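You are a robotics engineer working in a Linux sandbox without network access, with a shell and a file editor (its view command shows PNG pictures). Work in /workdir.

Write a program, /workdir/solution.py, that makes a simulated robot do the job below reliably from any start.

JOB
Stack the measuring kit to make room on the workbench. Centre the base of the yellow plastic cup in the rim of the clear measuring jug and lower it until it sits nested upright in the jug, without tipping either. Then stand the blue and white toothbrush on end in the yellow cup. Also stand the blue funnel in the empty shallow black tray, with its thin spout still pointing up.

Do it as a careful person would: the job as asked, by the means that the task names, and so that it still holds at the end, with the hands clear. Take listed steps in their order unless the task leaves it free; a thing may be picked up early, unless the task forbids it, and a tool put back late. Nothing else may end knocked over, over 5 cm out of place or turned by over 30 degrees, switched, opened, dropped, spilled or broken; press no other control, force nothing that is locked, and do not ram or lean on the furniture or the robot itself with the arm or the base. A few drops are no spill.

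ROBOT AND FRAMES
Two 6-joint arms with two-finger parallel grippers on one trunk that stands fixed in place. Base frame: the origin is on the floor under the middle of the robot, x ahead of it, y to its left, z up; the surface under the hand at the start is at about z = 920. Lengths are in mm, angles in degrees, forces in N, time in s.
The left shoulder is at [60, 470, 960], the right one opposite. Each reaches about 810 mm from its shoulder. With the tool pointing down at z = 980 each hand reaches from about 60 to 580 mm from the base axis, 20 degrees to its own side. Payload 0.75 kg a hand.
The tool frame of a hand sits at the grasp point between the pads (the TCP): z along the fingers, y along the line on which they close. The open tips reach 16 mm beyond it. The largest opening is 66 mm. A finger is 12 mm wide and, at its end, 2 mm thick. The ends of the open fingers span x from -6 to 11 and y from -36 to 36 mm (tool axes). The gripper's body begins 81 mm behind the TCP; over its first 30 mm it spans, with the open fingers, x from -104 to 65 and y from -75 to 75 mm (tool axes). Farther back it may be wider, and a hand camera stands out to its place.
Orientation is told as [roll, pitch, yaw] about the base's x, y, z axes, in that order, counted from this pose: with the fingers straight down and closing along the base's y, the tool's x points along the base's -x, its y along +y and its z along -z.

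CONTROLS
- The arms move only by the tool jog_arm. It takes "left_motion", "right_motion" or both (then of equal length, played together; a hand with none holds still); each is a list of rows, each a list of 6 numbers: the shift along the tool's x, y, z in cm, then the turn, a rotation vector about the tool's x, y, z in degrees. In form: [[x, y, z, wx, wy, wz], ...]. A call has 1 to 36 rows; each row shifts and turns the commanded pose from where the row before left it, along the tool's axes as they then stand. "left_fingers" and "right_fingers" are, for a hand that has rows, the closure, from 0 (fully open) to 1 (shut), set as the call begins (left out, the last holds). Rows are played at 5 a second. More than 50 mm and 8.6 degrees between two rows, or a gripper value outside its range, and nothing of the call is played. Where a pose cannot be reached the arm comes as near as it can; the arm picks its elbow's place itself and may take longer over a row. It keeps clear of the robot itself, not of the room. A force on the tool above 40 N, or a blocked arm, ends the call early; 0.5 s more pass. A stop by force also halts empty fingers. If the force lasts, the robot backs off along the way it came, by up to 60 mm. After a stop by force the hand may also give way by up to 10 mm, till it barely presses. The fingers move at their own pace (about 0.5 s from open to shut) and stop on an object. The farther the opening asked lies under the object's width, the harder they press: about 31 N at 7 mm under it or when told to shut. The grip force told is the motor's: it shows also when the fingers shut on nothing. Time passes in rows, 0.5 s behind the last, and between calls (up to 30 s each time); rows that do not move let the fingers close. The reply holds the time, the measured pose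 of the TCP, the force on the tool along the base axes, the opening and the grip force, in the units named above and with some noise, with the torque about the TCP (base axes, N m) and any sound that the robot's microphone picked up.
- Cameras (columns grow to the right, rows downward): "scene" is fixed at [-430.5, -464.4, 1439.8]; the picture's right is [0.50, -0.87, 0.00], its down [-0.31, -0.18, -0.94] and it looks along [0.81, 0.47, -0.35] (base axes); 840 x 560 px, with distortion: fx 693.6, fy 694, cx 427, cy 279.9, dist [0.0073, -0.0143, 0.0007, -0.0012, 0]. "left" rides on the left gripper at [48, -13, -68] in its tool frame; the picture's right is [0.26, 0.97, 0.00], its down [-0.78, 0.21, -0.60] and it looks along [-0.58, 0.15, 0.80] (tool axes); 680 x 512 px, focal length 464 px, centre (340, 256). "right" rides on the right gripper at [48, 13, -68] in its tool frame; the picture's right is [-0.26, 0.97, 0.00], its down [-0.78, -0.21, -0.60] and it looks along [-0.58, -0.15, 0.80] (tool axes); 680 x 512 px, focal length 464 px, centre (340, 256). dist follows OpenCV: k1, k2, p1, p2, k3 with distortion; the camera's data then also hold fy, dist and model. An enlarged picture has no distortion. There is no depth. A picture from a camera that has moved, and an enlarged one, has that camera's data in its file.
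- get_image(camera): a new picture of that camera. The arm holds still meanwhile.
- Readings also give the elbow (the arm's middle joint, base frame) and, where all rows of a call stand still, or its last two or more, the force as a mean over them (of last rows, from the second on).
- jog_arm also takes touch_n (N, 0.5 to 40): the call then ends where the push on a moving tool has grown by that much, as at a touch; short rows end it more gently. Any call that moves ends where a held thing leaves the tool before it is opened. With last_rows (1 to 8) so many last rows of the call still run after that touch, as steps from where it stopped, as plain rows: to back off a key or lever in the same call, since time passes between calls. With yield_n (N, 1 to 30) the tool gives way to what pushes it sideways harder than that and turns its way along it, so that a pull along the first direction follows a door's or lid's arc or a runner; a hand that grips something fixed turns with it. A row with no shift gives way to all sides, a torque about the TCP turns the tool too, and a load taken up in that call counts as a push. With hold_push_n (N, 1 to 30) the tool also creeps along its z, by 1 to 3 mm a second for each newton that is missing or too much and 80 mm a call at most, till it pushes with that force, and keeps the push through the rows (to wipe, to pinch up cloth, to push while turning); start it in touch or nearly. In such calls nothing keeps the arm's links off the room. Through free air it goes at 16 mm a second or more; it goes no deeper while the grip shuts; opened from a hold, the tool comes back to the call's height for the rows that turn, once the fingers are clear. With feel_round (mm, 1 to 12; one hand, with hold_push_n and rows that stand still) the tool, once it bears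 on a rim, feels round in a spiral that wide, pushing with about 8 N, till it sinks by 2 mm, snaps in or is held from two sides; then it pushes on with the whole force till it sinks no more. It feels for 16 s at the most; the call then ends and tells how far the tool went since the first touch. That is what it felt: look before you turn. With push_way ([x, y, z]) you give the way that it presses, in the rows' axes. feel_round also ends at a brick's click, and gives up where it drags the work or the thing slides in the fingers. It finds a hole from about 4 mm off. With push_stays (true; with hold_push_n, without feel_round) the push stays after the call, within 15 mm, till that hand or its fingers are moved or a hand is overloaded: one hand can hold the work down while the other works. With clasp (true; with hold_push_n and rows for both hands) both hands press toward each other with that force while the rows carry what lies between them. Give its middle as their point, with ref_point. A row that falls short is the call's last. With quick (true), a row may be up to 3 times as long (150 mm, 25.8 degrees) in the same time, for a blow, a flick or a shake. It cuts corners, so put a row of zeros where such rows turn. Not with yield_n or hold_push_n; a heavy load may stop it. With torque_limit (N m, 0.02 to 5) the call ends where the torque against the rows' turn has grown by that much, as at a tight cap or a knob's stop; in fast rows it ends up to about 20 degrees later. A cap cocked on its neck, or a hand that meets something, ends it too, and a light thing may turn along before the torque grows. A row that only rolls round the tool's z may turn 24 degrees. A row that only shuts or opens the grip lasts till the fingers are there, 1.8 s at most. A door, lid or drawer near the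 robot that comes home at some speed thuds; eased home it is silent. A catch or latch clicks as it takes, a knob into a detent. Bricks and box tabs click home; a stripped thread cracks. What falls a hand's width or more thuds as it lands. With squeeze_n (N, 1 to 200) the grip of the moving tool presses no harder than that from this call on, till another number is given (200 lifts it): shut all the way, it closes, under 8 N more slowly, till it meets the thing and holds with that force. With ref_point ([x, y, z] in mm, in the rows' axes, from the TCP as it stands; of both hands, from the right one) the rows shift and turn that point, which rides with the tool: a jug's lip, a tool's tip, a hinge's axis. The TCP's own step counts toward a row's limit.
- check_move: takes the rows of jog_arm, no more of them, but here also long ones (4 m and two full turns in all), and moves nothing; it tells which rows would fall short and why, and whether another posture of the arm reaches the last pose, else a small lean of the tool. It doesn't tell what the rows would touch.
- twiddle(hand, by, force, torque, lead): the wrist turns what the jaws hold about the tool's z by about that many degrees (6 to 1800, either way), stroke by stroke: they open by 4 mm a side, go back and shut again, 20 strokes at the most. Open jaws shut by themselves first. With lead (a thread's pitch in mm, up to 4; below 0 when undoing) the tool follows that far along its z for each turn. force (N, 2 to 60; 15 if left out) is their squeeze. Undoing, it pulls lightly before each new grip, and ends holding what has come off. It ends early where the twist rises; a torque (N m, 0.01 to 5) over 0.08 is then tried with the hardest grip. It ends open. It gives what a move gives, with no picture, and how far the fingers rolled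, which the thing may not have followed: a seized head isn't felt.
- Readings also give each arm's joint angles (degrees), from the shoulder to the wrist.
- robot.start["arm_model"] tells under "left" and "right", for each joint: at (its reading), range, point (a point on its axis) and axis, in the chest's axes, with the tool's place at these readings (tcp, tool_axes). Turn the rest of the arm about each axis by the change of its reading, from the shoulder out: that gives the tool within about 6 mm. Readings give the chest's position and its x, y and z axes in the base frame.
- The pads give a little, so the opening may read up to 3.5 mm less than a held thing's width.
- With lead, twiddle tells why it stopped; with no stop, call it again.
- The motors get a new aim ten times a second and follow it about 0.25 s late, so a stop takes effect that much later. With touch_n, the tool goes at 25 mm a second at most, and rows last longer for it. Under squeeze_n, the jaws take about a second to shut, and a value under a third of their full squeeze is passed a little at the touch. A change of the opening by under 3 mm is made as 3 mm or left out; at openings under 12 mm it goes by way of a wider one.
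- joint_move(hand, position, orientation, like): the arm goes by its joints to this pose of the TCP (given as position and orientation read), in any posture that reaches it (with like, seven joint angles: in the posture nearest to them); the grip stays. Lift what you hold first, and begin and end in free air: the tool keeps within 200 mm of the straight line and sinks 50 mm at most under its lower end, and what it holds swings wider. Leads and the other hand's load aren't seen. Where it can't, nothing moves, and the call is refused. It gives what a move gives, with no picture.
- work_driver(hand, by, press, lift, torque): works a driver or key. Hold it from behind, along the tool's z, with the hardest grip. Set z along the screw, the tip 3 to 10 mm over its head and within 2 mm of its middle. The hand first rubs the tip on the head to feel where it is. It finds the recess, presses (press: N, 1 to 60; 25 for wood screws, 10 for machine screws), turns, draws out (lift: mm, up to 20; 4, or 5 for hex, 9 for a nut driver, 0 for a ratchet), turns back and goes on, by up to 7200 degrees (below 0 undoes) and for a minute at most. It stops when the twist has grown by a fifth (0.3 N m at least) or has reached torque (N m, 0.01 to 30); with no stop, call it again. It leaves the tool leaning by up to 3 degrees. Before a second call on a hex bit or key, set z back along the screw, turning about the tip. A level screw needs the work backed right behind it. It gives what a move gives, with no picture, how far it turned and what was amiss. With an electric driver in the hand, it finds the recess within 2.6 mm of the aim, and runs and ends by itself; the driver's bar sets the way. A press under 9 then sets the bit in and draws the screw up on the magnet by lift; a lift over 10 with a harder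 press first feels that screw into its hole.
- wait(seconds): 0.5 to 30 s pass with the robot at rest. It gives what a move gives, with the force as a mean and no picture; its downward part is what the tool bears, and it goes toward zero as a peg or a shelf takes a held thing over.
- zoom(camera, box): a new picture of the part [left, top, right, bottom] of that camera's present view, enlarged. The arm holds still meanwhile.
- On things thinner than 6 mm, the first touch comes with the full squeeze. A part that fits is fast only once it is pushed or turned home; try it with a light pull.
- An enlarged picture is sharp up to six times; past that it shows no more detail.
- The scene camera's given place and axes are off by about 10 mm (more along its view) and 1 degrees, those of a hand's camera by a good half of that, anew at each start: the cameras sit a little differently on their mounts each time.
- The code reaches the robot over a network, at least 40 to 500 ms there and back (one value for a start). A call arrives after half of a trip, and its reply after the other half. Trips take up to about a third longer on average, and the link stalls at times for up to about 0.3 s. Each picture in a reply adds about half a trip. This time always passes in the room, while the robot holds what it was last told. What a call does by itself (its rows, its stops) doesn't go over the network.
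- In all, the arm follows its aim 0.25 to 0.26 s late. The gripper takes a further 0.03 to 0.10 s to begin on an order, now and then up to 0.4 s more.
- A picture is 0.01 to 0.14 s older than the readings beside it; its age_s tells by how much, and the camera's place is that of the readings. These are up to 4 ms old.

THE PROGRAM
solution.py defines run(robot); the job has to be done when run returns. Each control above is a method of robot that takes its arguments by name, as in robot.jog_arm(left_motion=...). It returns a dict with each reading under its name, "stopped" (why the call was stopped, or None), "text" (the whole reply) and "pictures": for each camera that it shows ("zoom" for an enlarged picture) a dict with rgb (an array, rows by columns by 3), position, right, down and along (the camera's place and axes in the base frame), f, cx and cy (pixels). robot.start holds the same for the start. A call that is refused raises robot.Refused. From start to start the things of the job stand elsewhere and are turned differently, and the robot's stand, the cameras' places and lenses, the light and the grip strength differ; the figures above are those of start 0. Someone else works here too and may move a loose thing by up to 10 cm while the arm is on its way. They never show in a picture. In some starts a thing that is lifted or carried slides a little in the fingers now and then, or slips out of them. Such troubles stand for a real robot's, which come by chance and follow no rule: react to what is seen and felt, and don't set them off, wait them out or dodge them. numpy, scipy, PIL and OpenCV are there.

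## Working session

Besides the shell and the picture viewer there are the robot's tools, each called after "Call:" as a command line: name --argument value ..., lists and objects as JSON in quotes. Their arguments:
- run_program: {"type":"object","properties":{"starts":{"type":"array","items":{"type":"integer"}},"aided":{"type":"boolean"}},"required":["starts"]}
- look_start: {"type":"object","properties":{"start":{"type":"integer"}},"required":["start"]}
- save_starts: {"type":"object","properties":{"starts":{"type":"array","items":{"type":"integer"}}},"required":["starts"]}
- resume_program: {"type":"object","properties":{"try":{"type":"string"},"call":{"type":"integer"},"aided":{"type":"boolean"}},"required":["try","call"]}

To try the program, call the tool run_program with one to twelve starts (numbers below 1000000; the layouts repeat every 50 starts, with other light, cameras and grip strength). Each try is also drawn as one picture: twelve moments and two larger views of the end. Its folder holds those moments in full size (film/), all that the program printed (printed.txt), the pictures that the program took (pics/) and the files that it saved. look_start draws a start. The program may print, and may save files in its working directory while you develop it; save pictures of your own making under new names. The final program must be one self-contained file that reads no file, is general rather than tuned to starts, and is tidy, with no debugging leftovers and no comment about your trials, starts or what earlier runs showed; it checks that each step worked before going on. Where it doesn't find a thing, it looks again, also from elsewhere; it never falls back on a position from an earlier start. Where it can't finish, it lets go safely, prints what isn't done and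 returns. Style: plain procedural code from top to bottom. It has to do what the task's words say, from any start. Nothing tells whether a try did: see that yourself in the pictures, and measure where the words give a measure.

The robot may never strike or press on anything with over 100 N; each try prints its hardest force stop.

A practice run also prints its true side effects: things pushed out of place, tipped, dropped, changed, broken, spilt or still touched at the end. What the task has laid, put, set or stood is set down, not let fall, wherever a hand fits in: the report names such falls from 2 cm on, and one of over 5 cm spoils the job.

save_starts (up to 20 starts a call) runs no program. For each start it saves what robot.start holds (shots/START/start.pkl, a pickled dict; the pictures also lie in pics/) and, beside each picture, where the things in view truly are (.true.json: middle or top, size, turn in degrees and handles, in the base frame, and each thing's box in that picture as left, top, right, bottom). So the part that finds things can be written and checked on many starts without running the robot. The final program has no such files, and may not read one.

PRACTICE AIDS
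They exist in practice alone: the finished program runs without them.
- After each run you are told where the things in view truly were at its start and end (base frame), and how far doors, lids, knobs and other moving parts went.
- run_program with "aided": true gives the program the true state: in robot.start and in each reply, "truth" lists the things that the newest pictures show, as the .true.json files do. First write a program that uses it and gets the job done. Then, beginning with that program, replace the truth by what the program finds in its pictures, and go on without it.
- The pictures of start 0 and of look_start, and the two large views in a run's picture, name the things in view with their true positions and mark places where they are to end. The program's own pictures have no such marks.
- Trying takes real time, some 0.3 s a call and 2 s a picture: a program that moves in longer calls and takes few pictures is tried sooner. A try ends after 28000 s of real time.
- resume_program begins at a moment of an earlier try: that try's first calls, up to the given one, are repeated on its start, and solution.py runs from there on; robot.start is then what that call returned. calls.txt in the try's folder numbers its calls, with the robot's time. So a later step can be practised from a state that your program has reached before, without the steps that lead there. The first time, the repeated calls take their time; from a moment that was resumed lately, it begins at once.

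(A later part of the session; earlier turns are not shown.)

```bash
cd /workdir && wc -l core.py see.py job.py dev.py && cat job.py
```

```text
  438 core.py
  231 see.py
  540 job.py
   33 dev.py
 1242 total


# ---------------------------------------------------------------- planning

def hand_points(arm, gap):
    """Points on the outside of the fingers, their rail and the two cameras, in the tool frame."""
    fingers = [(x, side * (gap / 2 + 1.5 + 0.445 * min(h, 58)), 15.5 - h) for h in range(0, 90, 4)
               for x in (-1 - 0.4 * h, 9 + 0.25 * h) for side in (-1, 1)]
    boxes = [[(-20, 20), (-77, -40, 40, 77), (-73, -110)], [(-130, -104, -60), (-25, 25), (-100, -150)],
             [(37, 60), (13 * arm['side'] - 11, 13 * arm['side'] + 11), (-57, -80)]]
    return np.vstack([fingers] + [np.array(np.meshgrid(*box)).reshape(3, -1).T for box in boxes])


def into_jug(points, jug, margin):
    """How deep the points reach into the jug's wall, or into the ring that its handle may fill."""
    radius, height = np.linalg.norm((points - jug)[:, :2], axis=1), points[:, 2] - BENCH
    inside = radius - 47.5 - 10 * height / JUG_HEIGHT
    outside = np.maximum(np.minimum(72 - radius, JUG_HEIGHT - height), np.minimum(103 - radius, 125 - height))
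    return max(np.max(np.minimum(inside, outside)) + margin, 0)


def into_room(points, scene):
    """How deep the points reach into what stands on the bench."""
    ground = map_coordinates(scene['heights'], ((points[:, :2] - WORKPLACE[0]) / 5).T, order=0)
    return max(np.max(BENCH + ground + 10 - points[:, 2]), 0)


def crowding(arm, scene, pose, gap):
    """A cost for taking this pose: how far it strains the arm or brings the hand near other things."""
    points = placed(pose, hand_points(arm, gap))
    strain = solve(arm, *pose, 4)[1] + solve(arm, *raised(pose, 35), 4)[1]
    jug = into_jug(points, scene['jug'][0], 12) if scene['jug'] else 0
    return 5 * strain + jug + 0.3 * into_room(points[points[:, 2] > points[:, 2].min() + 25], scene)


def raised(pose, height):
    return pose[0] + height * UP, pose[1]


def relative(frame, pose):
    return frame[1].T @ (pose[0] - frame[0]), frame[1].T @ pose[1]


def carried(frame, held):
    return placed(frame, held[0]), frame[1] @ held[1]


def aimed(arm, point, pixel, axes, z):
    """The tool pose with these axes, at the height z, whose camera shows a point at this pixel."""
    view = arm['views'][0]
    lens, way = (view['position'] - view['tool'][0]), rays(view, np.array([pixel], float))[0]
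    lens, way = (axes @ view['tool'][1].T @ vector for vector in (lens, way))
    return point - way * (point[2] - z - lens[2]) / way[2] - lens, axes


def plan_descent(arm, held, jug):
    """Tool poses that bring the cup from over the jug's rim down to its floor, and their cost."""
    hand, cup = hand_points(arm, 6), placed(held, CUP[0][1])

    def pose_at(x, height):
        axes = attitude(x[4], x[2], 0, x[3])
        position = jug + [x[0], x[1], 0] - axes @ held[0]
        return position + UP * (BENCH + height - np.min(position[2] + cup @ axes[2])), axes

    def errors(x, height, before):
        pose = pose_at(x, height)
        touch = [into_jug(placed(pose, points), jug, 6) for points in (hand, cup)]
        lean = np.degrees(carried(pose, held)[1][:2, 2])
        return np.r_[x[:2] / (2 if height > 130 else 5), lean / 7, touch, solve(arm, *pose, 4)[1],
                     (x - before) / [15, 15, 12, 12, 15]]

    x, poses, cost = np.array([0, 0, 8, 0, bearing(jug - arm['shoulder']) + 15]), [], 0
    for height in (1, 15, 35, 60, 85, 110, 135, 160):
        found = least_squares(errors, x, args=(height, x), max_nfev=40)
        x, cost = found.x, cost + found.cost
        poses.append(pose_at(x, height))
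    return poses[::-1], cost


def plan_cup_grasp(arm, scene):
    """A pinch on the cup's wall that is clear of other things and suits the way into the jug."""
    cup, jug, options = scene['cup'], scene['jug'][0], []
    for pitch in range(4, 35, 6):
        grasps = []
        for turned in range(-75, 110, 15):
            yaw = bearing(cup[0] - arm['shoulder']) + turned
            grasp = tip_pose(cup[0] + 86 * UP + 34.5 * heading(yaw + 90), attitude(yaw, pitch, 0, -4.5))
            grasps.append((crowding(arm, scene, grasp, 34) + abs(turned - 25) / 30, grasp))
        cost, grasp = min(grasps, key=lambda option: option[0])
        options.append((cost + plan_descent(arm, relative(grasp, cup), jug)[1], grasp))
    return min(options, key=lambda option: option[0])[1]


def plan_brush_descent(arm, held, cup, jug):
    """Tool poses that bring the brush's end from over the jug's rim to the cup's floor, and their cost."""
    hand, end, axis = hand_points(arm, 24), placed(held, (0, 0, -95)), held[1][:, 2]
    facing, options = bearing(cup - arm['shoulder']), []
    level = np.array([0, 0, 1.0]) - axis[2] * axis
    for yaw, slant in product(facing + np.arange(-45, 46, 15), (10, 15, 20)):
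        upright = np.c_[heading(yaw), heading(yaw + 90), UP] @ np.array([unit(level), np.cross(axis, unit(level)), axis])
        poses, foot = [], 25 - 96 * np.tan(np.radians(slant))
        for height, part in ((165, 0), (110, 0), (60, 0.5), (25, 0.9), (6, 1)):
            axes = rotation((8 + part * (slant - 8)) * heading(yaw + 90)) @ upright
            poses.append((on_bench(cup, height) + part * foot * heading(yaw) - axes @ end, axes))
        strain = sum(solve(arm, *pose, 4)[1] for pose in poses)
        points = placed(poses[-1], hand)
        low = max(BENCH + 70 - points[:, 2].min(), 0)
        cost = 5 * strain + 2 * into_jug(points, jug, 6) + 0.2 * low + abs(yaw - facing) / 15 + (slant - 10) / 2
        options.append((cost, poses))
    return min(options, key=lambda option: option[0])[::-1]


def plan_brush_grasp(arm, scene):
    """A grasp on the brush's neck, leaning over its head so that the hand can later stand it up."""
    brush, options = scene['brush'], []
    for lean in range(0, 36, 5):
        for spin in (0, 180):
            axes = attitude(bearing(-brush[1][:, 2]), lean, spin)
            sink = np.min((hand_points(arm, 30)[:4] - TIP) @ axes[2])
            grasp = tip_pose(on_bench(placed(brush, (0, 0, 46)), -sink), axes)
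            later = plan_brush_descent(arm, relative(grasp, brush), scene['cup'][0], scene['jug'][0])[1]
            options.append((crowding(arm, scene, grasp, 30) + later + abs(lean - 25) / 5, grasp))
    return min(options, key=lambda option: option[0])[1]


def plan_funnel_place(arm, scene, held):
    """The tool pose that stands the funnel in the tray with its tab towards a corner, and its cost."""
    tray, options = scene['tray'], []
    for corner in (42, 138, 222, 318):
        funnel = tray[1] @ turn('z', corner)
        axes = funnel @ held[1].T
        pose = tray[0] + FLOOR * UP - 3 * funnel[:, 0] - axes @ held[0], axes
        turned = abs(wrap(bearing(-axes[:, 0]) - bearing(tray[0] - arm['shoulder'])))
        options.append((crowding(arm, scene, pose, 30) + turned / 20, pose))
    return min(options, key=lambda option: option[0])[::-1]


def plan_funnel_grasp(arm, scene):
    funnel, options = scene['funnel'], []
    for pitch in range(6, 42, 7):
        for turned in range(-60, 61, 15):
            grasp = tip_pose(funnel[0] + 106 * UP, attitude(bearing(funnel[0] - arm['shoulder']) + turned, pitch))
            later = plan_funnel_place(arm, scene, relative(grasp, funnel))[1]
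            options.append((crowding(arm, scene, grasp, 40) + later + abs(turned) / 30 + pitch / 7, grasp))
    return min(options, key=lambda option: option[0])[1]


# ---------------------------------------------------------------- looking for things

FINDERS = {'cup': find_cup, 'jug': find_jug, 'nested cup': find_nested_cup, 'brush': find_brush,
           'funnel': find_funnel, 'tray': find_tray}


def apart(first, second):
    return np.linalg.norm((first[0] - second[0])[:2])


def reachable(arm, pose):
    """The pose, pitched outwards about the fingertips as far as it takes to reach it."""
    point = placed(pose, TIP)
    for pitch in range(0, 70, 2):
        leaned = tip_pose(point, rotation(pitch * unit(np.cross(point - arm['shoulder'], UP))) @ pose[1])
        if not solve(arm, *leaned, 2)[1]:
            return leaned
    return pose


def rise(arm, z=TRAVEL, speed=25):
    """Lift the fingertips straight up to this height."""
    return tip(arm)[2] > z - 5 or go(arm, reachable(arm, raised(tool(arm), z - tip(arm)[2])), speed)


def travel(arm, pose, gap=None, z=TRAVEL, speed=40):
    """Go to a pose by way of a height at which the fingertips clear the things of the job."""
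    lower = max(z - placed(pose, TIP)[2], 0)
    return (rise(arm, z) and go(arm, reachable(arm, raised(pose, lower)), speed, gap, straight=False)
            and (not lower or go(arm, reachable(arm, pose), 25)))


def overhead(arm, point, z):
    """Look down on a point between the open fingers, from straight above it if the arm reaches."""
    poses = [aimed(arm, point, (340, 175), attitude(bearing(point - arm['shoulder']), pitch, spin * arm['side']), z)
             for pitch in range(24, 70, 4) for spin in (165, 155, 145)]
    travel(arm, min(poses, key=lambda pose: solve(arm, *pose, 2)[1]), OPENING)
    return look(arm)


def locate(arm, scene, name):
    """Find a thing afresh from above, looking round if it is not where it was; returns that view."""
    for tries in range(4):
        guess, seen = scene[name], None
        if guess:
            view = overhead(arm, guess[0] + 30 * UP, 1215 if name in ('jug', 'nested cup') else 1190)
            seen = FINDERS[name]([view], around(guess[0], 250))
            if seen and apart(seen, guess) < 30:
                scene[name] = seen
                return view
        if not seen:
            print(f'looking round for the {name}')
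            rise(arm)
            seen = FINDERS[name](survey(arm), WORKPLACE)
        if not seen and (tries or not guess):
            return None
        scene[name] = seen or guess
    return None


def post(arm, scene, name, pitch, attempt):
    """Stand the idle arm where it sees a thing from the side, and align its view with the scene."""
    away, arm['bias'] = scene[name][0] - arm['shoulder'], None
    for k in range(attempt, attempt + 3):
        poses = [station(arm, arm['side'] * bearing(away) + (0, -8, 8)[k % 3], np.linalg.norm(away[:2]) - back,
                         1190, pitch, 0) for back in range(260 + 30 * (k % 3), 480, 20)]
        travel(arm, min(poses, key=lambda pose: solve(arm, *pose, 2)[1]), OPENING)
        seen = FINDERS[name]([look(arm)], around(scene[name][0], 200))
        print('post', name, seen and scene[name][0] - seen[0])
        if seen:
            arm['bias'] = (scene[name][0] - seen[0]) * (apart(seen, scene[name]) < 12)
            return


def watch(arm, scene, name):
    """The posted arm's view, and whether the thing is 'still', 'moved' or 'gone'; notes where it went."""
    view = look(arm)
    if arm['bias'] is None:
        return view, 'still'
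    view['position'] = view['position'] + arm['bias']
    seen = FINDERS[name]([view], around(scene[name][0], 220))
    print('watch', name, seen and seen[0] - scene[name][0])
    if seen and apart(seen, scene[name]) < 8:
        return view, 'still'
    print(f'the {name} is not where it was')
    scene[name] = seen or scene[name]
    return view, 'moved' if seen else 'gone'


# ---------------------------------------------------------------- holding things

# For each thing: its model, the opening before the pinch and the range of openings that hold it.
GRIPS = {'cup': (CUP, 34, 0.9, 7), 'brush': (BRUSH, 30, 4, 12), 'funnel': (FUNNEL, 40, 9, 19)}


def holds(arm, name):
    return GRIPS[name][2] < arm['gap'] < GRIPS[name][3]


def close_in(arm, scene, name, grasp, far, near):
    """Come to the offset near from a grasp, following the thing by sight; the grasp, or None if it has gone."""
    thing, gap = GRIPS[name][:2]
    if not travel(arm, (grasp[0] + far, grasp[1]), OPENING):
        return None
    for k in range(4):
        seen, agree, share = fit(thing, scene[name], [look(arm)], [5, 5, 0, 0, 0, 3] if name == 'brush' else [5, 5, 2, 0, 0, 0])
        moved = apart(seen, scene[name])
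        print('close', name, agree, round(share, 2), seen[0] - scene[name][0])
        if agree < 20 or share < 0.45 or moved > 12:
            break
        grasp, scene[name] = carried(seen, relative(scene[name], grasp)), seen
        if k and moved < 3.5:
            return grasp
        if not go(arm, reachable(arm, (grasp[0] + near, grasp[1])), 20, gap):
            return None
        settle(arm, reachable(arm, (grasp[0] + near, grasp[1])), 1.5)
    print(f'the {name} is not where it was')
    return None


def pinch(arm, scene, name):
    """Shut the fingers on a thing and lift it a little; returns how it lies in the hand, or None."""
    arm['picked'] = tool(arm)
    if (any(set_fingers(arm, 0) for _ in range(3)) and holds(arm, name)
            and go(arm, reachable(arm, raised(arm['picked'], 20)), 8) and holds(arm, name)):
        return relative(arm['picked'], scene[name])
    print(f'the fingers do not hold the {name}', arm['gap'])
    return None


def in_hand(arm, name, held, views):
    """How a held thing lies in the tool frame now, or None: it can slide on the pads and turn between them."""
    frame, fits = tool(arm), []
    for pivot in (0, -12, 12, -24, 24, -36, 36):
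        start = carried(frame, carried((TIP - turn('y', pivot) @ TIP, turn('y', pivot)), held))
        fits.append(fit(GRIPS[name][0], start, views, [4, 1.5, 5, 2.5, 10, 2.5], (tip(arm), frame[1]), (50, 25, 10, 4)))
        pose, agree, share = max(fits, key=lambda found: found[1])
        if share > 0.5:
            break
    now = relative(frame, pose)
    print('in hand', len(fits), agree, round(share, 2), now[0], now[1][:, 2] * 57.3, 'was', held[0], held[1][:, 2] * 57.3, 'gap', arm['gap'])
    return now if holds(arm, name) and agree > 20 and share > 0.3 else None


def follow(arm, poses, speed, learn=True):
    """Pass through tool poses in one move."""
    path, start = [], tool(arm)
    for pose in poses:
        swing = turn_between(start[1], pose[1])
        count = int(max(np.linalg.norm(pose[0] - start[0]), 4 * np.linalg.norm(swing)) / speed) + 1
        path += [inverse(arm, start[0] + t * (pose[0] - start[0]), start[1] @ rotation(t * swing))
                 for t in np.arange(1, count + 1) / count]
        start = pose
    return all(q is not None for q in path) and play(arm, path + path[-1:], learn=learn)


def let_go(arm, name):
    """Set a thing that is still held down where it was picked up; then lift the empty hand clear."""
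    if holds(arm, name):
        print(f'putting the {name} back')
        if np.linalg.norm(tool(arm)[0] - arm['picked'][0]) > 60:
            travel(arm, raised(arm['picked'], 30), z=1245 if name == 'brush' else 1185, speed=25)
        go(arm, arm['picked'], 6, learn=False)
    if arm['gap'] < 20:
        set_fingers(arm, 24)
    rise(arm)


# ---------------------------------------------------------------- the cup

def take_cup(arm, scene):
    """Pinch the cup's wall and lift it; returns how it lies in the hand, or None."""
    grasp = plan_cup_grasp(arm, scene)
    grasp = close_in(arm, scene, 'cup', grasp, 75 * UP + 35 * unit(grasp[1][:, 0] * [1, 1, 0]), 32 * UP)
    if not (grasp and go(arm, grasp, 10)):
        return None
    settle(arm, grasp, 2)
    held = pinch(arm, scene, 'cup')
    return held and in_hand(arm, 'cup', held, [look(arm)])


def peek_at_jug(arm, scene, entry):
    """Carry the cup to where the hand's camera sees the jug past it; whether it is found from there."""
    pose = aimed(arm, scene['jug'][0] + 90 * UP, (520, 95), entry[1], entry[0][2] + 5)
    seen = go(arm, reachable(arm, pose), 20) and find_jug([look(arm)], around(scene['jug'][0], 200))
    print('peek', seen and seen[0] - scene['jug'][0])
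    scene['jug'] = seen or scene['jug']
    return bool(seen)


def lower_cup(arm, observer, scene, held):
    """Centre the held cup over the jug, lower it to the jug's floor and open the fingers."""
    if not rise(arm, 1185, 20):
        return
    peeked = False
    for _ in range(5):
        entry = plan_descent(arm, held, scene['jug'][0])[0][0]
        if not go(arm, reachable(arm, entry), 20):
            return
        before, held = held, in_hand(arm, 'cup', held, [look(arm)])
        if not held:
            return
        state = watch(observer, scene, 'jug')[1]
        if state == 'gone' and not peeked:
            peeked = peek_at_jug(arm, scene, entry)
            if not peeked:
                return
        elif state != 'moved' and np.linalg.norm(held[0] - before[0]) < 6:
            break
    else:
        return
    poses = plan_descent(arm, held, scene['jug'][0])[0]
    held = follow(arm, poses[1:5], 12) and in_hand(arm, 'cup', held, [look(arm)])
    if not held:
        return
    poses = plan_descent(arm, held, scene['jug'][0])[0]
    if not follow(arm, poses[5:7], 8):
        return
    settle(arm, poses[6], 1.5)
    follow(arm, poses[7:], 4, learn=False)
    print('down', miss(arm, poses[7]))
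    set_fingers(arm, 12)
    follow(arm, [reachable(arm, raised(tool(arm), 20)), poses[4], poses[3]], 10)
    set_fingers(arm, 24)
    scene['cup'] = scene['jug']


def nest_cup(arm, observer, scene):
    for attempt in range(7):
        view = locate(arm, scene, 'cup')
        jug = view and jug_around(view, scene['cup'])
        if jug:
            scene['jug'], scene['nested cup'] = jug, find_nested_cup([view], around(jug[0], 100))
            return bool(scene['nested cup'])
        if not view or attempt == 6 or not locate(arm, scene, 'jug'):
            return False
        post(observer, scene, 'jug', 28, attempt)
        held = take_cup(arm, scene)
        if held:
            lower_cup(arm, observer, scene, held)
        let_go(arm, 'cup')


# ---------------------------------------------------------------- the toothbrush

def take_brush(arm, scene):
    """Pinch the brush's neck, the fingertips just on the bench, and lift it."""
    grasp = plan_brush_grasp(arm, scene)
    along = scene['brush'][1][:, 2]
    grasp = close_in(arm, scene, 'brush', grasp, 80 * UP - 60 * along * (grasp[1][:, 0] @ along < 0), 22 * UP)
    if not (grasp and go(arm, raised(grasp, 7), 8)):
        return None
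    settle(arm, raised(grasp, 7), 1.2)
    go(arm, raised(grasp, -2), 3, gap=20, learn=False)
    print('brush down', miss(arm, grasp), angle(grasp[1][:, 2], -UP))
    set_fingers(arm, 20)
    print('brush up', miss(arm, grasp))
    return pinch(arm, scene, 'brush')


def lower_brush(arm, observer, scene, held):
    """Turn the held brush upright over the cup, lower its end to the cup's floor and open the fingers."""
    if not rise(arm, 1195, 20):
        return
    for k in range(6):
        poses = plan_brush_descent(arm, held, scene['nested cup'][0], scene['jug'][0])[0]
        if not go(arm, reachable(arm, raised(poses[0], 0 if k else 15)), 20, straight=k > 0):
            return
        jug = relative(scene['nested cup'], scene['jug'])
        view, state = watch(observer, scene, 'nested cup')
        scene['jug'] = carried(scene['nested cup'], jug)
        before, held = held, in_hand(arm, 'brush', held, [view])
        if state == 'gone' or not held:
            return
        if k and state == 'still' and np.linalg.norm(placed(held, (0, 0, -95)) - placed(before, (0, 0, -95))) < 6:
            break
    else:
        return
    poses = plan_brush_descent(arm, held, scene['nested cup'][0], scene['jug'][0])[0]
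    if not follow(arm, poses[1:4], 12):
        return
    follow(arm, poses[4:], 4, learn=False)
    print('down', miss(arm, poses[4]))
    set_fingers(arm, 24)
    position, axes = tool(arm)
    go(arm, reachable(arm, (position - 45 * axes[:, 2], axes)), 12)


def stand_brush(arm, observer, scene):
    for attempt in range(6):
        post(observer, scene, 'nested cup', 32, attempt)
        if not locate(arm, scene, 'brush'):
            return False
        held = take_brush(arm, scene)
        if held:
            lower_brush(arm, observer, scene, held)
        let_go(arm, 'brush')
        view = held and locate(arm, scene, 'nested cup')
        if view and any(stands_in(seen, scene['nested cup']) for seen in (view, look(observer))):
            cell = (scene['jug'][0][:2] - WORKPLACE[0])[::-1] / 5
            cv2.circle(scene['heights'], (int(cell[0]), int(cell[1])), 16, 200, -1)
            return True
        scene['jug'] = view and jug_around(view, scene['nested cup']) or scene['jug']
    return False


# ---------------------------------------------------------------- the funnel

def take_funnel(arm, scene):
    """Pinch the funnel's spout and lift it; returns how it lies in the hand, or None."""
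    grasp = plan_funnel_grasp(arm, scene)
    back = unit(grasp[1][:, 0] * [1, 1, 0])
    grasp = close_in(arm, scene, 'funnel', grasp, 60 * UP + 70 * back, 34 * UP + 20 * back)
    if not (grasp and go(arm, grasp, 10)):
        return None
    settle(arm, grasp, 1.5)
    held = pinch(arm, scene, 'funnel')
    return held and in_hand(arm, 'funnel', held, [look(arm)])


def lower_funnel(arm, observer, scene, held):
    """Carry the held funnel over the tray, lower it to the tray's floor and open the fingers."""
    if not rise(arm, tip(arm)[2] + 25, 12):
        return
    for _ in range(5):
        pose = plan_funnel_place(arm, scene, held)[0]
        if not go(arm, reachable(arm, raised(pose, 38)), 15):
            return
        view, state = watch(observer, scene, 'tray')
        held = in_hand(arm, 'funnel', held, [view, look(arm)])
        if state == 'gone' or not held:
            return
        if state == 'still':
            break
    else:
        return
    pose = plan_funnel_place(arm, scene, held)[0]
    if not go(arm, raised(pose, 22), 8):
        return
    settle(arm, raised(pose, 22), 2)
    go(arm, raised(pose, -1), 5, learn=False)
    print('down', miss(arm, pose))
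    set_fingers(arm, 36)
    scene['funnel'] = scene['tray']


def in_tray(view, funnel):
    """Whether the funnel, as seen from above in this view, stands level on the tray's floor."""
    tray = find_tray([view], around(funnel[0], 200))
    pose = fit(FUNNEL, raised(funnel, FLOOR), [view], [3, 3, 2, 5, 5, 0])[0]
    print('in tray', tray and relative(tray, pose)[0], angle(pose[1][:, 2], UP))
    return bool(tray) and np.abs(relative(tray, pose)[0][:2]).max() < 17 and angle(pose[1][:, 2], UP) < 5.5


def stand_funnel(arm, observer, scene):
    for attempt in range(7):
        view = locate(arm, scene, 'funnel')
        if view and in_tray(view, scene['funnel']):
            return True
        if not view or attempt == 6 or not locate(arm, scene, 'tray'):
            return False
        post(observer, scene, 'tray', 16, attempt)
        held = take_funnel(arm, scene)
        if held:
            lower_funnel(arm, observer, scene, held)
        let_go(arm, 'funnel')


# ---------------------------------------------------------------- the job

def look_round(robot, right, left):
    """Calibrate both arms and find the things of the job."""
    for arm in (right, left):
        arm['views'] = [look(arm, robot.start['pictures'][arm['hand']])] + survey(arm)
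        print('cal', calibrate(arm), arm['offset'], arm['mount'])
    link(right, left)
    scene = {name: FINDERS[name](arm['views'], WORKPLACE)
             for arm, names in ((right, ('cup', 'jug', 'brush')), (left, ('funnel', 'tray'))) for name in names}
    scene['heights'] = map_heights(right['views'] + left['views'])
    return scene


def run(robot):
    right, left = new_arm(robot, 'right'), new_arm(robot, 'left')
    scene = look_round(robot, right, left)
    nested = nest_cup(right, left, scene)
    done = {'the cup nested in the jug': nested,
            'the toothbrush stood in the cup': nested and stand_brush(right, left, scene),
            'the funnel stood in the tray': stand_funnel(left, right, scene)}
    for arm in (right, left):
        travel(arm, station(arm, *SURVEY[0]), OPENING)
    for step, worked in done.items():
        print(('done: ' if worked else 'NOT done: ') + step)
```

```bash
cd /workdir && cat core.py
```

```text
"""Nest the cup in the jug, stand the toothbrush in the cup and the funnel in the tray.

Lengths are in mm and angles in degrees. Each arm first looks round the bench and calibrates
its joints and its camera from those pictures; all later poses are the calibrated ones.
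"""
from itertools import product

import cv2
import numpy as np
from scipy.ndimage import map_coordinates
from scipy.optimize import least_squares
from scipy.spatial.transform import Rotation

BENCH, TRAVEL = 920.0, 1160.0
UP = np.array([0.0, 0.0, 1.0])
DOWN = np.diag([-1.0, 1.0, -1.0])
WOOD = np.float32([160, 118, 70])
WORKPLACE = np.array([[200.0, -700.0], [840.0, 700.0]])

# The robot. A pose is (position, axes); TIP is the middle of the fingertips in the tool frame.
JOINT_LOW = np.array([-170.0, -100.0, 5.0, -170.0, 8.0, -172.0])
JOINT_HIGH = np.array([170.0, 67.0, 170.0, 170.0, 123.0, 172.0])
TIP = np.array([4.2, 0.0, 15.5])
TIP_CORNERS = np.array([[9.0, -33, 15.5], [-0.7, -33, 15.8], [9.0, 33, 15.5], [-0.7, 33, 15.8]])
OPENING, REACH = 66.0, 601.0

# Look-round poses: bearing towards the other arm, reach, height, pitch, spin.
SURVEY = [(5, 240, 1215, 0, 0), (28, 260, 1215, 0, 0), (50, 320, 1205, 0, 0),
          (42, 400, 1230, 18, 85), (46, 460, 1260, 36, 165), (28, 400, 1270, 34, 165),
          (8, 340, 1270, 32, 165), (15, 330, 1220, 12, 85)]


# ---------------------------------------------------------------- geometry

def turn(axis, degrees):
    c, s = np.cos(np.radians(degrees)), np.sin(np.radians(degrees))
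    return np.array({'x': [[1, 0, 0], [0, c, -s], [0, s, c]],
                     'y': [[c, 0, s], [0, 1, 0], [-s, 0, c]],
                     'z': [[c, -s, 0], [s, c, 0], [0, 0, 1]]}[axis])


def rotation(vector):
    return Rotation.from_rotvec(vector, degrees=True).as_matrix()


def turn_between(axes_from, axes_to):
    return Rotation.from_matrix(axes_from.T @ axes_to).as_rotvec(degrees=True)


def unit(vector):
    return vector / np.linalg.norm(vector, axis=-1, keepdims=True)


def heading(degrees):
    return turn('z', degrees)[:, 0]


def bearing(vector):
    return np.degrees(np.arctan2(vector[1], vector[0]))


def angle(a, b):
    return np.degrees(np.arccos(np.clip(unit(a) @ unit(b), -1, 1)))


def wrap(degrees, period=360):
    return (degrees + period / 2) % period - period / 2


def on_bench(xy, height=0.0):
    return np.array([xy[0], xy[1], BENCH + height])


def ring(radius, height, count=48):
    a = np.linspace(0, 2 * np.pi, count, endpoint=False)
    return np.c_[radius * np.cos(a), radius * np.sin(a), np.full(count, float(height))]


def attitude(yaw, pitch, spin=0.0, roll=0.0):
    """Tool axes with the fingers pitched from straight down towards the heading yaw."""
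    return turn('z', yaw) @ turn('x', roll) @ turn('y', -pitch) @ turn('z', spin) @ DOWN


def forward(arm, q):
    axes = turn('z', q[0]) @ turn('y', q[1])
    elbow = arm['shoulder'] + axes @ [60, 0, 300]
    axes = axes @ turn('y', q[2])
    wrist = elbow + 300 * axes[:, 2]
    axes = axes @ turn('z', q[3]) @ turn('y', q[4]) @ turn('z', q[5])
    return wrist + 200 * axes[:, 2], axes


def solve(arm, position, axes, margin=0.0):
    """Joint angles for a tool pose, and by how much it lies beyond the reach and the joints' ranges."""
    wrist = position - 200 * axes[:, 2] - arm['shoulder']
    upper, crook = np.hypot(60, 300), np.arctan2(60, 300)
    cosine = np.clip((wrist @ wrist - upper ** 2 - 300 ** 2) / (600 * upper), -1, 1)
    bend = np.arccos(cosine)
    lift = (np.arctan2(np.hypot(*wrist[:2]), wrist[2]) - crook
            - np.arctan2(300 * np.sin(bend), upper + 300 * cosine))
    q = np.r_[bearing(wrist), np.degrees([lift, bend + crook])]
    m = (turn('z', q[0]) @ turn('y', q[1] + q[2])).T @ axes
    q = np.r_[q, bearing(m[:, 2]), np.degrees(np.arccos(np.clip(m[2, 2], -1, 1))),
              bearing([-m[2, 0], m[2, 1]])]
    beyond = np.maximum(JOINT_LOW - q + arm['offset'], q - arm['offset'] - JOINT_HIGH) + margin
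    return q, np.maximum(beyond, 0).sum() + max(np.linalg.norm(wrist) - REACH + 2 * margin, 0)


def inverse(arm, position, axes):
    """Joint angles for a tool pose, or None where it is out of reach."""
    q, beyond = solve(arm, position, axes)
    return None if beyond else q


def corrected(arm, q, position, axes):
    """Where a frame on the hand truly is when the joints read q and the frame reads so."""
    (p0, r0), (p1, r1) = forward(arm, q), forward(arm, q + arm['offset'])
    return p1 + r1 @ r0.T @ (position - p0), r1 @ r0.T @ axes


# ---------------------------------------------------------------- moving

def new_arm(robot, hand):
    side = 1 if hand == 'right' else -1
    shoulder = np.array(robot.start['chest position']) + robot.start['arm_model'][hand]['point'][1]
    arm = dict(robot=robot, hand=hand, side=side, shoulder=shoulder, views=[], offset=np.zeros(6),
               mount=np.zeros(6), way=np.zeros(6), fingers=None,
               lag=np.c_[[0.2 * side, 0.65, 0.25, -0.4 * side, 0.1, 0], [0.2, 1.0, 0.6, 0.5, 0.3, 0.3]],
               doubt=np.tile(np.diag([0.1, 0.05]), (6, 1, 1)))
    take_readings(arm, robot.start)
    arm['command'] = arm['q'].copy()
    return arm


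def take_readings(arm, reply):
    hand, side = arm['hand'], arm['side']
    arm['q'] = np.delete(reply[hand + '_joint angles'], 2) * [side, 1, 1, side, 1, side]
    arm['read'] = (np.array(reply[hand + '_position']),
                   Rotation.from_euler('xyz', reply[hand + '_orientation'], degrees=True).as_matrix() @ DOWN)
    arm['gap'] = reply[hand + '_finger_gap']


def tool(arm):
    return corrected(arm, arm['q'], *arm['read'])


def tip(arm):
    position, axes = tool(arm)
    return position + axes @ TIP


def rows_between(start, end):
    shift, swing = end[0] - start[0], turn_between(start[1], end[1])
    count = int(max(np.linalg.norm(shift) / 48, np.linalg.norm(swing) / 8.4)) + 1
    return [np.r_[(start[1] @ rotation(swing * k / count)).T @ shift / 10 / count, swing / count].tolist()
            for k in range(count)]


def learn_lag(arm, driven, travel):
    """Kalman update of each joint's sag and of its friction band from where it came to rest."""
    for j in range(6):
        arm['doubt'][j] += np.diag([0.01, 0.004]) * (0.3 + travel / 60)
        if driven[j]:
            h = np.array([1.0, -arm['way'][j]])
            gain = arm['doubt'][j] @ h / (h @ arm['doubt'][j] @ h + 0.015)
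            arm['lag'][j] += gain * (arm['q'][j] - arm['command'][j] - h @ arm['lag'][j])
            arm['doubt'][j] -= np.outer(gain, h @ arm['doubt'][j])
    arm['lag'][:, 1] = np.clip(arm['lag'][:, 1], 0.05, [0.6, 1.6, 1.2, 0.9, 0.7, 0.6])


def play(arm, path, gap=None, learn=True, slack=False):
    """Drive through joint angles, aiming past each by the joint's lag, or not if slack. False if stopped."""
    hand, at, rows, commands = arm['hand'], arm['q'].copy(), [], []
    command, moved, start = arm['command'].copy(), np.zeros(6, bool), tip(arm)
    for q in path:
        step = q - arm['offset'] - at
        active = np.abs(step) > 0.07
        arm['way'] = np.where(active, np.sign(step), arm['way'] * (not slack))
        at[active] += step[active]
        moved |= active
        aim = np.where(active | slack, at - arm['lag'][:, 0] + arm['way'] * arm['lag'][:, 1], command)
        new = rows_between(forward(arm, command), forward(arm, aim))
        commands += [command + (aim - command) * (k + 1) / len(new) for k in range(len(new))]
        rows, command = rows + new, aim
    fingers = {} if gap is None else {hand + '_fingers': 1 - gap / OPENING}
    for k in range(0, len(rows), 36):
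        reply = arm['robot'].jog_arm(**{hand + '_motion': rows[k:k + 36]}, **fingers)
        take_readings(arm, reply)
        arm['command'] = commands[k:k + 36][-1]
        if reply['stopped']:
            print(f'{hand} arm stopped: {reply["stopped"]}')
            arm['command'] = arm['q'] - arm['lag'][:, 0]
            arm['doubt'] += np.diag([0.5, 0.0])
            return False
    if learn:
        learn_lag(arm, moved, np.linalg.norm(tip(arm) - start))
    return True


def eased(span):
    """Fractions of a move that takes span rows at full speed, with a soft start and end."""
    count = int(np.ceil(1.5 * span)) + 1
    t = np.arange(1, count + 1) / count
    return t * t * (3 - 2 * t)


def line_path(arm, start, end, speed=30.0):
    """Joint angles along a straight move between two tool poses, or None if out of reach."""
    shift, swing = end[0] - start[0], turn_between(start[1], end[1])
    span = max(np.linalg.norm(shift) / speed, np.linalg.norm(swing) / (speed / 4))
    path = [inverse(arm, start[0] + t * shift, start[1] @ rotation(t * swing)) for t in eased(span)]
    if any(q is None for q in path) or (len(path) > 1 and np.abs(np.diff(path, axis=0)).max() > 25):
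        return None
    return path


def joint_path(arm, q0, q1, speed=35.0):
    shift = np.linalg.norm(forward(arm, q1)[0] - forward(arm, q0)[0])
    return [q0 + t * (q1 - q0) for t in eased(max(shift / speed, np.abs(q1 - q0).max() / (speed / 4)))]


def miss(arm, pose):
    return tip(arm) - pose[0] - pose[1] @ TIP


def settle(arm, pose, within=1.0):
    """Correct what friction left of the way to a pose."""
    goal = inverse(arm, *pose)
    for _ in range(4):
        there = np.linalg.norm(miss(arm, pose)) < within and np.linalg.norm(turn_between(tool(arm)[1], pose[1])) < 1
        if goal is None or there or not play(arm, [goal] * 3):
            break


def go(arm, pose, speed=30.0, gap=None, straight=True, learn=True):
    """Move the tool to a pose, on a line or else by its joints. False if it did not get there."""
    goal = inverse(arm, *pose)
    if goal is None:
        return False
    path = line_path(arm, tool(arm), pose, speed) if straight else None
    return play(arm, path or joint_path(arm, arm['q'] + arm['offset'], goal, speed), gap, learn)


def set_fingers(arm, gap):
    """Open or shut the fingers while the arm rests where it is, pushing on nothing."""
    return play(arm, [arm['q'] + arm['offset']] * 5, gap, learn=False, slack=True)


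def tip_pose(point, axes):
    return point - axes @ TIP, axes


# ---------------------------------------------------------------- pictures

def balanced(rgb):
    """The picture with its colours scaled so that the bench has the colour WOOD."""
    pixels = cv2.blur(rgb, (3, 3))[::3, ::3].reshape(-1, 3).astype(np.float32) + 2
    red, yellow = np.log(pixels[:, 0] / pixels[:, 1]), np.log(pixels[:, 1] / pixels[:, 2])
    wood = (pixels[:, 0] > 75) & (np.abs(red - 0.31) < 0.11) & (np.abs(yellow - 0.53) < 0.22)
    gain = WOOD / np.median(pixels[wood], axis=0) if wood.mean() > 0.04 else 1.0
    return (rgb * gain).astype(np.float32)


def place_view(arm, view):
    position, axes = corrected(arm, view['q'], *view['read'])
    view['position'], view['axes'] = position + axes @ arm['mount'][:3], axes @ rotation(arm['mount'][3:])
    view['tool'] = corrected(arm, view['q'], *view['read_tool'])


def look(arm, picture=None):
    picture = picture or arm['robot'].get_image(camera=arm['hand'])['pictures'][arm['hand']]
    lens = np.array([[picture['f'], 0, picture['cx']], [0, picture.get('fy', picture['f']), picture['cy']], [0, 0, 1]])
    rgb = cv2.undistort(picture['rgb'], lens, np.array(picture['dist'])) if 'dist' in picture else picture['rgb']
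    axes = Rotation.from_matrix(np.c_[picture['right'], picture['down'], picture['along']]).as_matrix()
    view = dict(rgb=balanced(rgb), lens=lens, q=arm['q'].copy(), read=(np.array(picture['position']), axes),
                read_tool=arm['read'], gap=arm['gap'], arm=arm)
    place_view(arm, view)
    return view


def project(view, points):
    seen = (points - view['position']) @ view['axes'] @ view['lens'].T
    return seen[..., :2] / np.maximum(seen[..., 2:], 1.0)


def rays(view, pixels):
    return np.c_[pixels, np.ones(len(pixels))] @ np.linalg.inv(view['lens']).T @ view['axes'].T


def unproject(view, pixels, z=BENCH):
    way = rays(view, pixels)
    return view['position'] + way * (z - view['position'][2]) / way[:, 2:]


def plan_matrix(view, z, step, area):
    """Homography from a plan's pixels (columns along y, rows along x) to the picture's."""
    return view['lens'] @ view['axes'].T @ np.c_[[0, step, 0], [step, 0, 0], np.r_[area[0], z] - view['position']]


def plan(view, image, z, step, area=WORKPLACE):
    """An image of this view redrawn as a plan of an area at the level z; zero where the view ends."""
    matrix = plan_matrix(view, z, step, area)
    rows, columns = ((area[1] - area[0]) / step).astype(int)
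    depth = matrix[2, 0] * np.arange(columns) + matrix[2, 1] * np.arange(rows)[:, None] + matrix[2, 2]
    flat = cv2.warpPerspective(image.astype(np.float32), matrix, (columns, rows),
                               flags=cv2.INTER_LINEAR | cv2.WARP_INVERSE_MAP)
    return flat * ((depth > 30) & (depth < 700)).astype(np.float32)


def hues(view):
    smooth = cv2.GaussianBlur(view['rgb'], (0, 0), 0.8) + 4
    return np.log(smooth[..., 0] / smooth[..., 1]), np.log(smooth[..., 1] / smooth[..., 2]), smooth.max(axis=2)


def morph(mask, operation, size):
    return cv2.morphologyEx(mask.astype(np.uint8), operation, np.ones((size, size), np.uint8)) > 0


def wood_mask(view):
    red, yellow, bright = hues(view)
    return (bright > 70) & (np.abs(red - 0.3) < 0.16) & (yellow > 0.2) & (yellow < 0.78)


# ---------------------------------------------------------------- calibration

def grain(view, step):
    """The plan of the wood's fine pattern in a view, and where it is valid."""
    mask = morph(morph(wood_mask(view), cv2.MORPH_CLOSE, 11), cv2.MORPH_ERODE, 7)
    valid = (plan(view, mask, BENCH, step) > 0.99).astype(np.float32)
    grey = plan(view, cv2.GaussianBlur(np.log(view['rgb'].mean(axis=2) + 10), (0, 0), 0.7 * step), BENCH, step)
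    fine, coarse = (cv2.GaussianBlur(grey * valid, (0, 0), s) / (cv2.GaussianBlur(valid, (0, 0), s) + 1e-4)
                    for s in (1.0, 5.0))
    return np.clip(fine - coarse, -0.08, 0.08) * valid, valid, plan_matrix(view, BENCH, step, WORKPLACE)


def match_grain(first, second, reach, half=14):
    """Pixels of the same spots of the bench in two views, or None."""
    shared = morph(first[1] * second[1], cv2.MORPH_ERODE, 13).astype(np.uint8)
    if shared.sum() < 2000:
        return None
    edge, pairs = half + reach, []
    one, two = np.pad(first[0], edge), np.pad(second[0], edge)
    spots = cv2.goodFeaturesToTrack(first[0], 70, 0.01, 10, mask=shared, blockSize=7)
    for x, y in [] if spots is None else spots[:, 0].astype(int):
        score = cv2.matchTemplate(two[y:y + 2 * edge + 1, x:x + 2 * edge + 1],
                                  one[y + reach:y + edge + half + 1, x + reach:x + edge + half + 1], cv2.TM_CCOEFF_NORMED)
        _, best, _, (i, j) = cv2.minMaxLoc(score)
        if best > 0.62 and 0 < i < 2 * reach and 0 < j < 2 * reach:
            before, after = np.array([score[j, i - 1], score[j - 1, i]]), np.array([score[j, i + 1], score[j + 1, i]])
            peak = np.array([i, j]) + 0.5 * (before - after) / (before + after - 2 * best - 1e-9)
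            pairs.append([(x, y), peak - reach + (x, y)])
    if len(pairs) < 9:
        return None
    a, b = np.array(pairs, np.float32).transpose(1, 0, 2).copy()
    agree = cv2.estimateAffine2D(a, b, ransacReprojThreshold=1.8)[1].ravel() > 0
    if agree.sum() < max(8, 0.4 * len(pairs)):
        return None
    return (cv2.perspectiveTransform(a[agree][None], first[2])[0].astype(float),
            cv2.perspectiveTransform(b[agree][None], second[2])[0].astype(float))


def find_fingers(arm):
    """The open fingers, which stay dark in every view, and the four corners of their tips."""
    stack = np.sort([cv2.GaussianBlur(view['rgb'][..., 0], (0, 0), 0.8) for view in arm['views']], axis=0)
    brightest = stack[-2][:, ::arm['side']]
    count, labels = cv2.connectedComponents(
        morph(brightest < 0.62 * np.median(brightest[:100]), cv2.MORPH_OPEN, 3).astype(np.uint8))
    corners, fingers = [], np.zeros(labels.shape, bool)
    for root, upper, lower in ((labels[280:380, :50], (0.45, -0.9), (1, -0.1)),
                               (labels[200:300, -50:], (-0.7, -0.7), (-1, 0.25))):
        finger = labels == np.bincount(root.ravel(), minlength=count + 1)[1:].argmax() + 1
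        fingers |= finger
        points = np.argwhere(finger[:300])[:, ::-1]
        corners += [points[np.argmax(points @ upper)], points[np.argmax(points @ lower)]]
    corners = np.array(corners, float)
    if arm['side'] < 0:
        corners[:, 0] = labels.shape[1] - 1 - corners[:, 0]
    arm['fingers'] = morph(fingers[:, ::arm['side']], cv2.MORPH_DILATE, 7)
    return corners


def softened(errors):
    return errors / (1 + errors ** 2 / 2) ** 0.25


def calibrate(arm):
    """Fit joint offsets and the camera's mounting; returns the typical error left, in pixels."""
    views, corners = arm['views'], find_fingers(arm)
    spread = np.array([0.3, 0.3, 2.5, 2.5, 3.0, 4, 4, 4, 0.7, 0.7, 0.7])

    def errors(x, matches):
        arm['offset'], arm['mount'] = np.r_[0, x[:5] * spread[:5]], x[5:] * spread[5:]
        for view in views:
            place_view(arm, view)
        tips = np.mean([project(view, view['tool'][0] + (TIP_CORNERS * [1, arm['side'], 1]) @ view['tool'][1].T)
                        for view in views], axis=0)
        spots = [(project(views[j], unproject(views[i], a)) - b).ravel() for i, j, a, b in matches]
        return np.r_[x, softened((tips - corners).ravel() / 1.5), softened(np.concatenate([[]] + spots))]

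    x, left = np.zeros(len(spread)), np.inf
    for step, reach in ((1.6, 36), (1.0, 10)):
        grains = [grain(view, step) for view in views]
        matches = [(i, j, *found) for i in range(len(views)) for j in range(i)
                   if (found := match_grain(grains[i], grains[j], reach))]
        x = least_squares(errors, x, args=(matches,), max_nfev=25).x
        rest = errors(x, matches)[len(x) + corners.size:]
        left = np.median(np.abs(rest)) if len(matches) >= 6 else np.inf
    return left


def link(right, left):
    """Fit both base joints' offsets so that the two arms agree on the bench between them."""
    grains = [[grain(view, 1.3) for view in arm['views']] for arm in (right, left)]
    matches = [(a, b, *found) for a, first in zip(right['views'], grains[0]) for b, second in zip(left['views'], grains[1])
               if (found := match_grain(first, second, 24))]

    def errors(x):
        right['offset'][0], left['offset'][0] = x
        for view in right['views'] + left['views']:
            place_view(view['arm'], view)
        apart = [(unproject(a, p) - unproject(b, q))[:, :2].ravel() for a, b, p, q in matches]
        return np.r_[x, softened(np.concatenate([[]] + apart))]

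    errors(least_squares(errors, np.zeros(2)).x)
    return len(matches)


def station(arm, towards, reach, z, pitch, spin):
    yaw = arm['side'] * towards
    return np.r_[(arm['shoulder'] + reach * heading(yaw))[:2], z], attitude(yaw, pitch, arm['side'] * spin)


def survey(arm):
    views = []
    for place in SURVEY:
        go(arm, station(arm, *place), speed=40, gap=OPENING, straight=False)
        views.append(look(arm))
    return views
```

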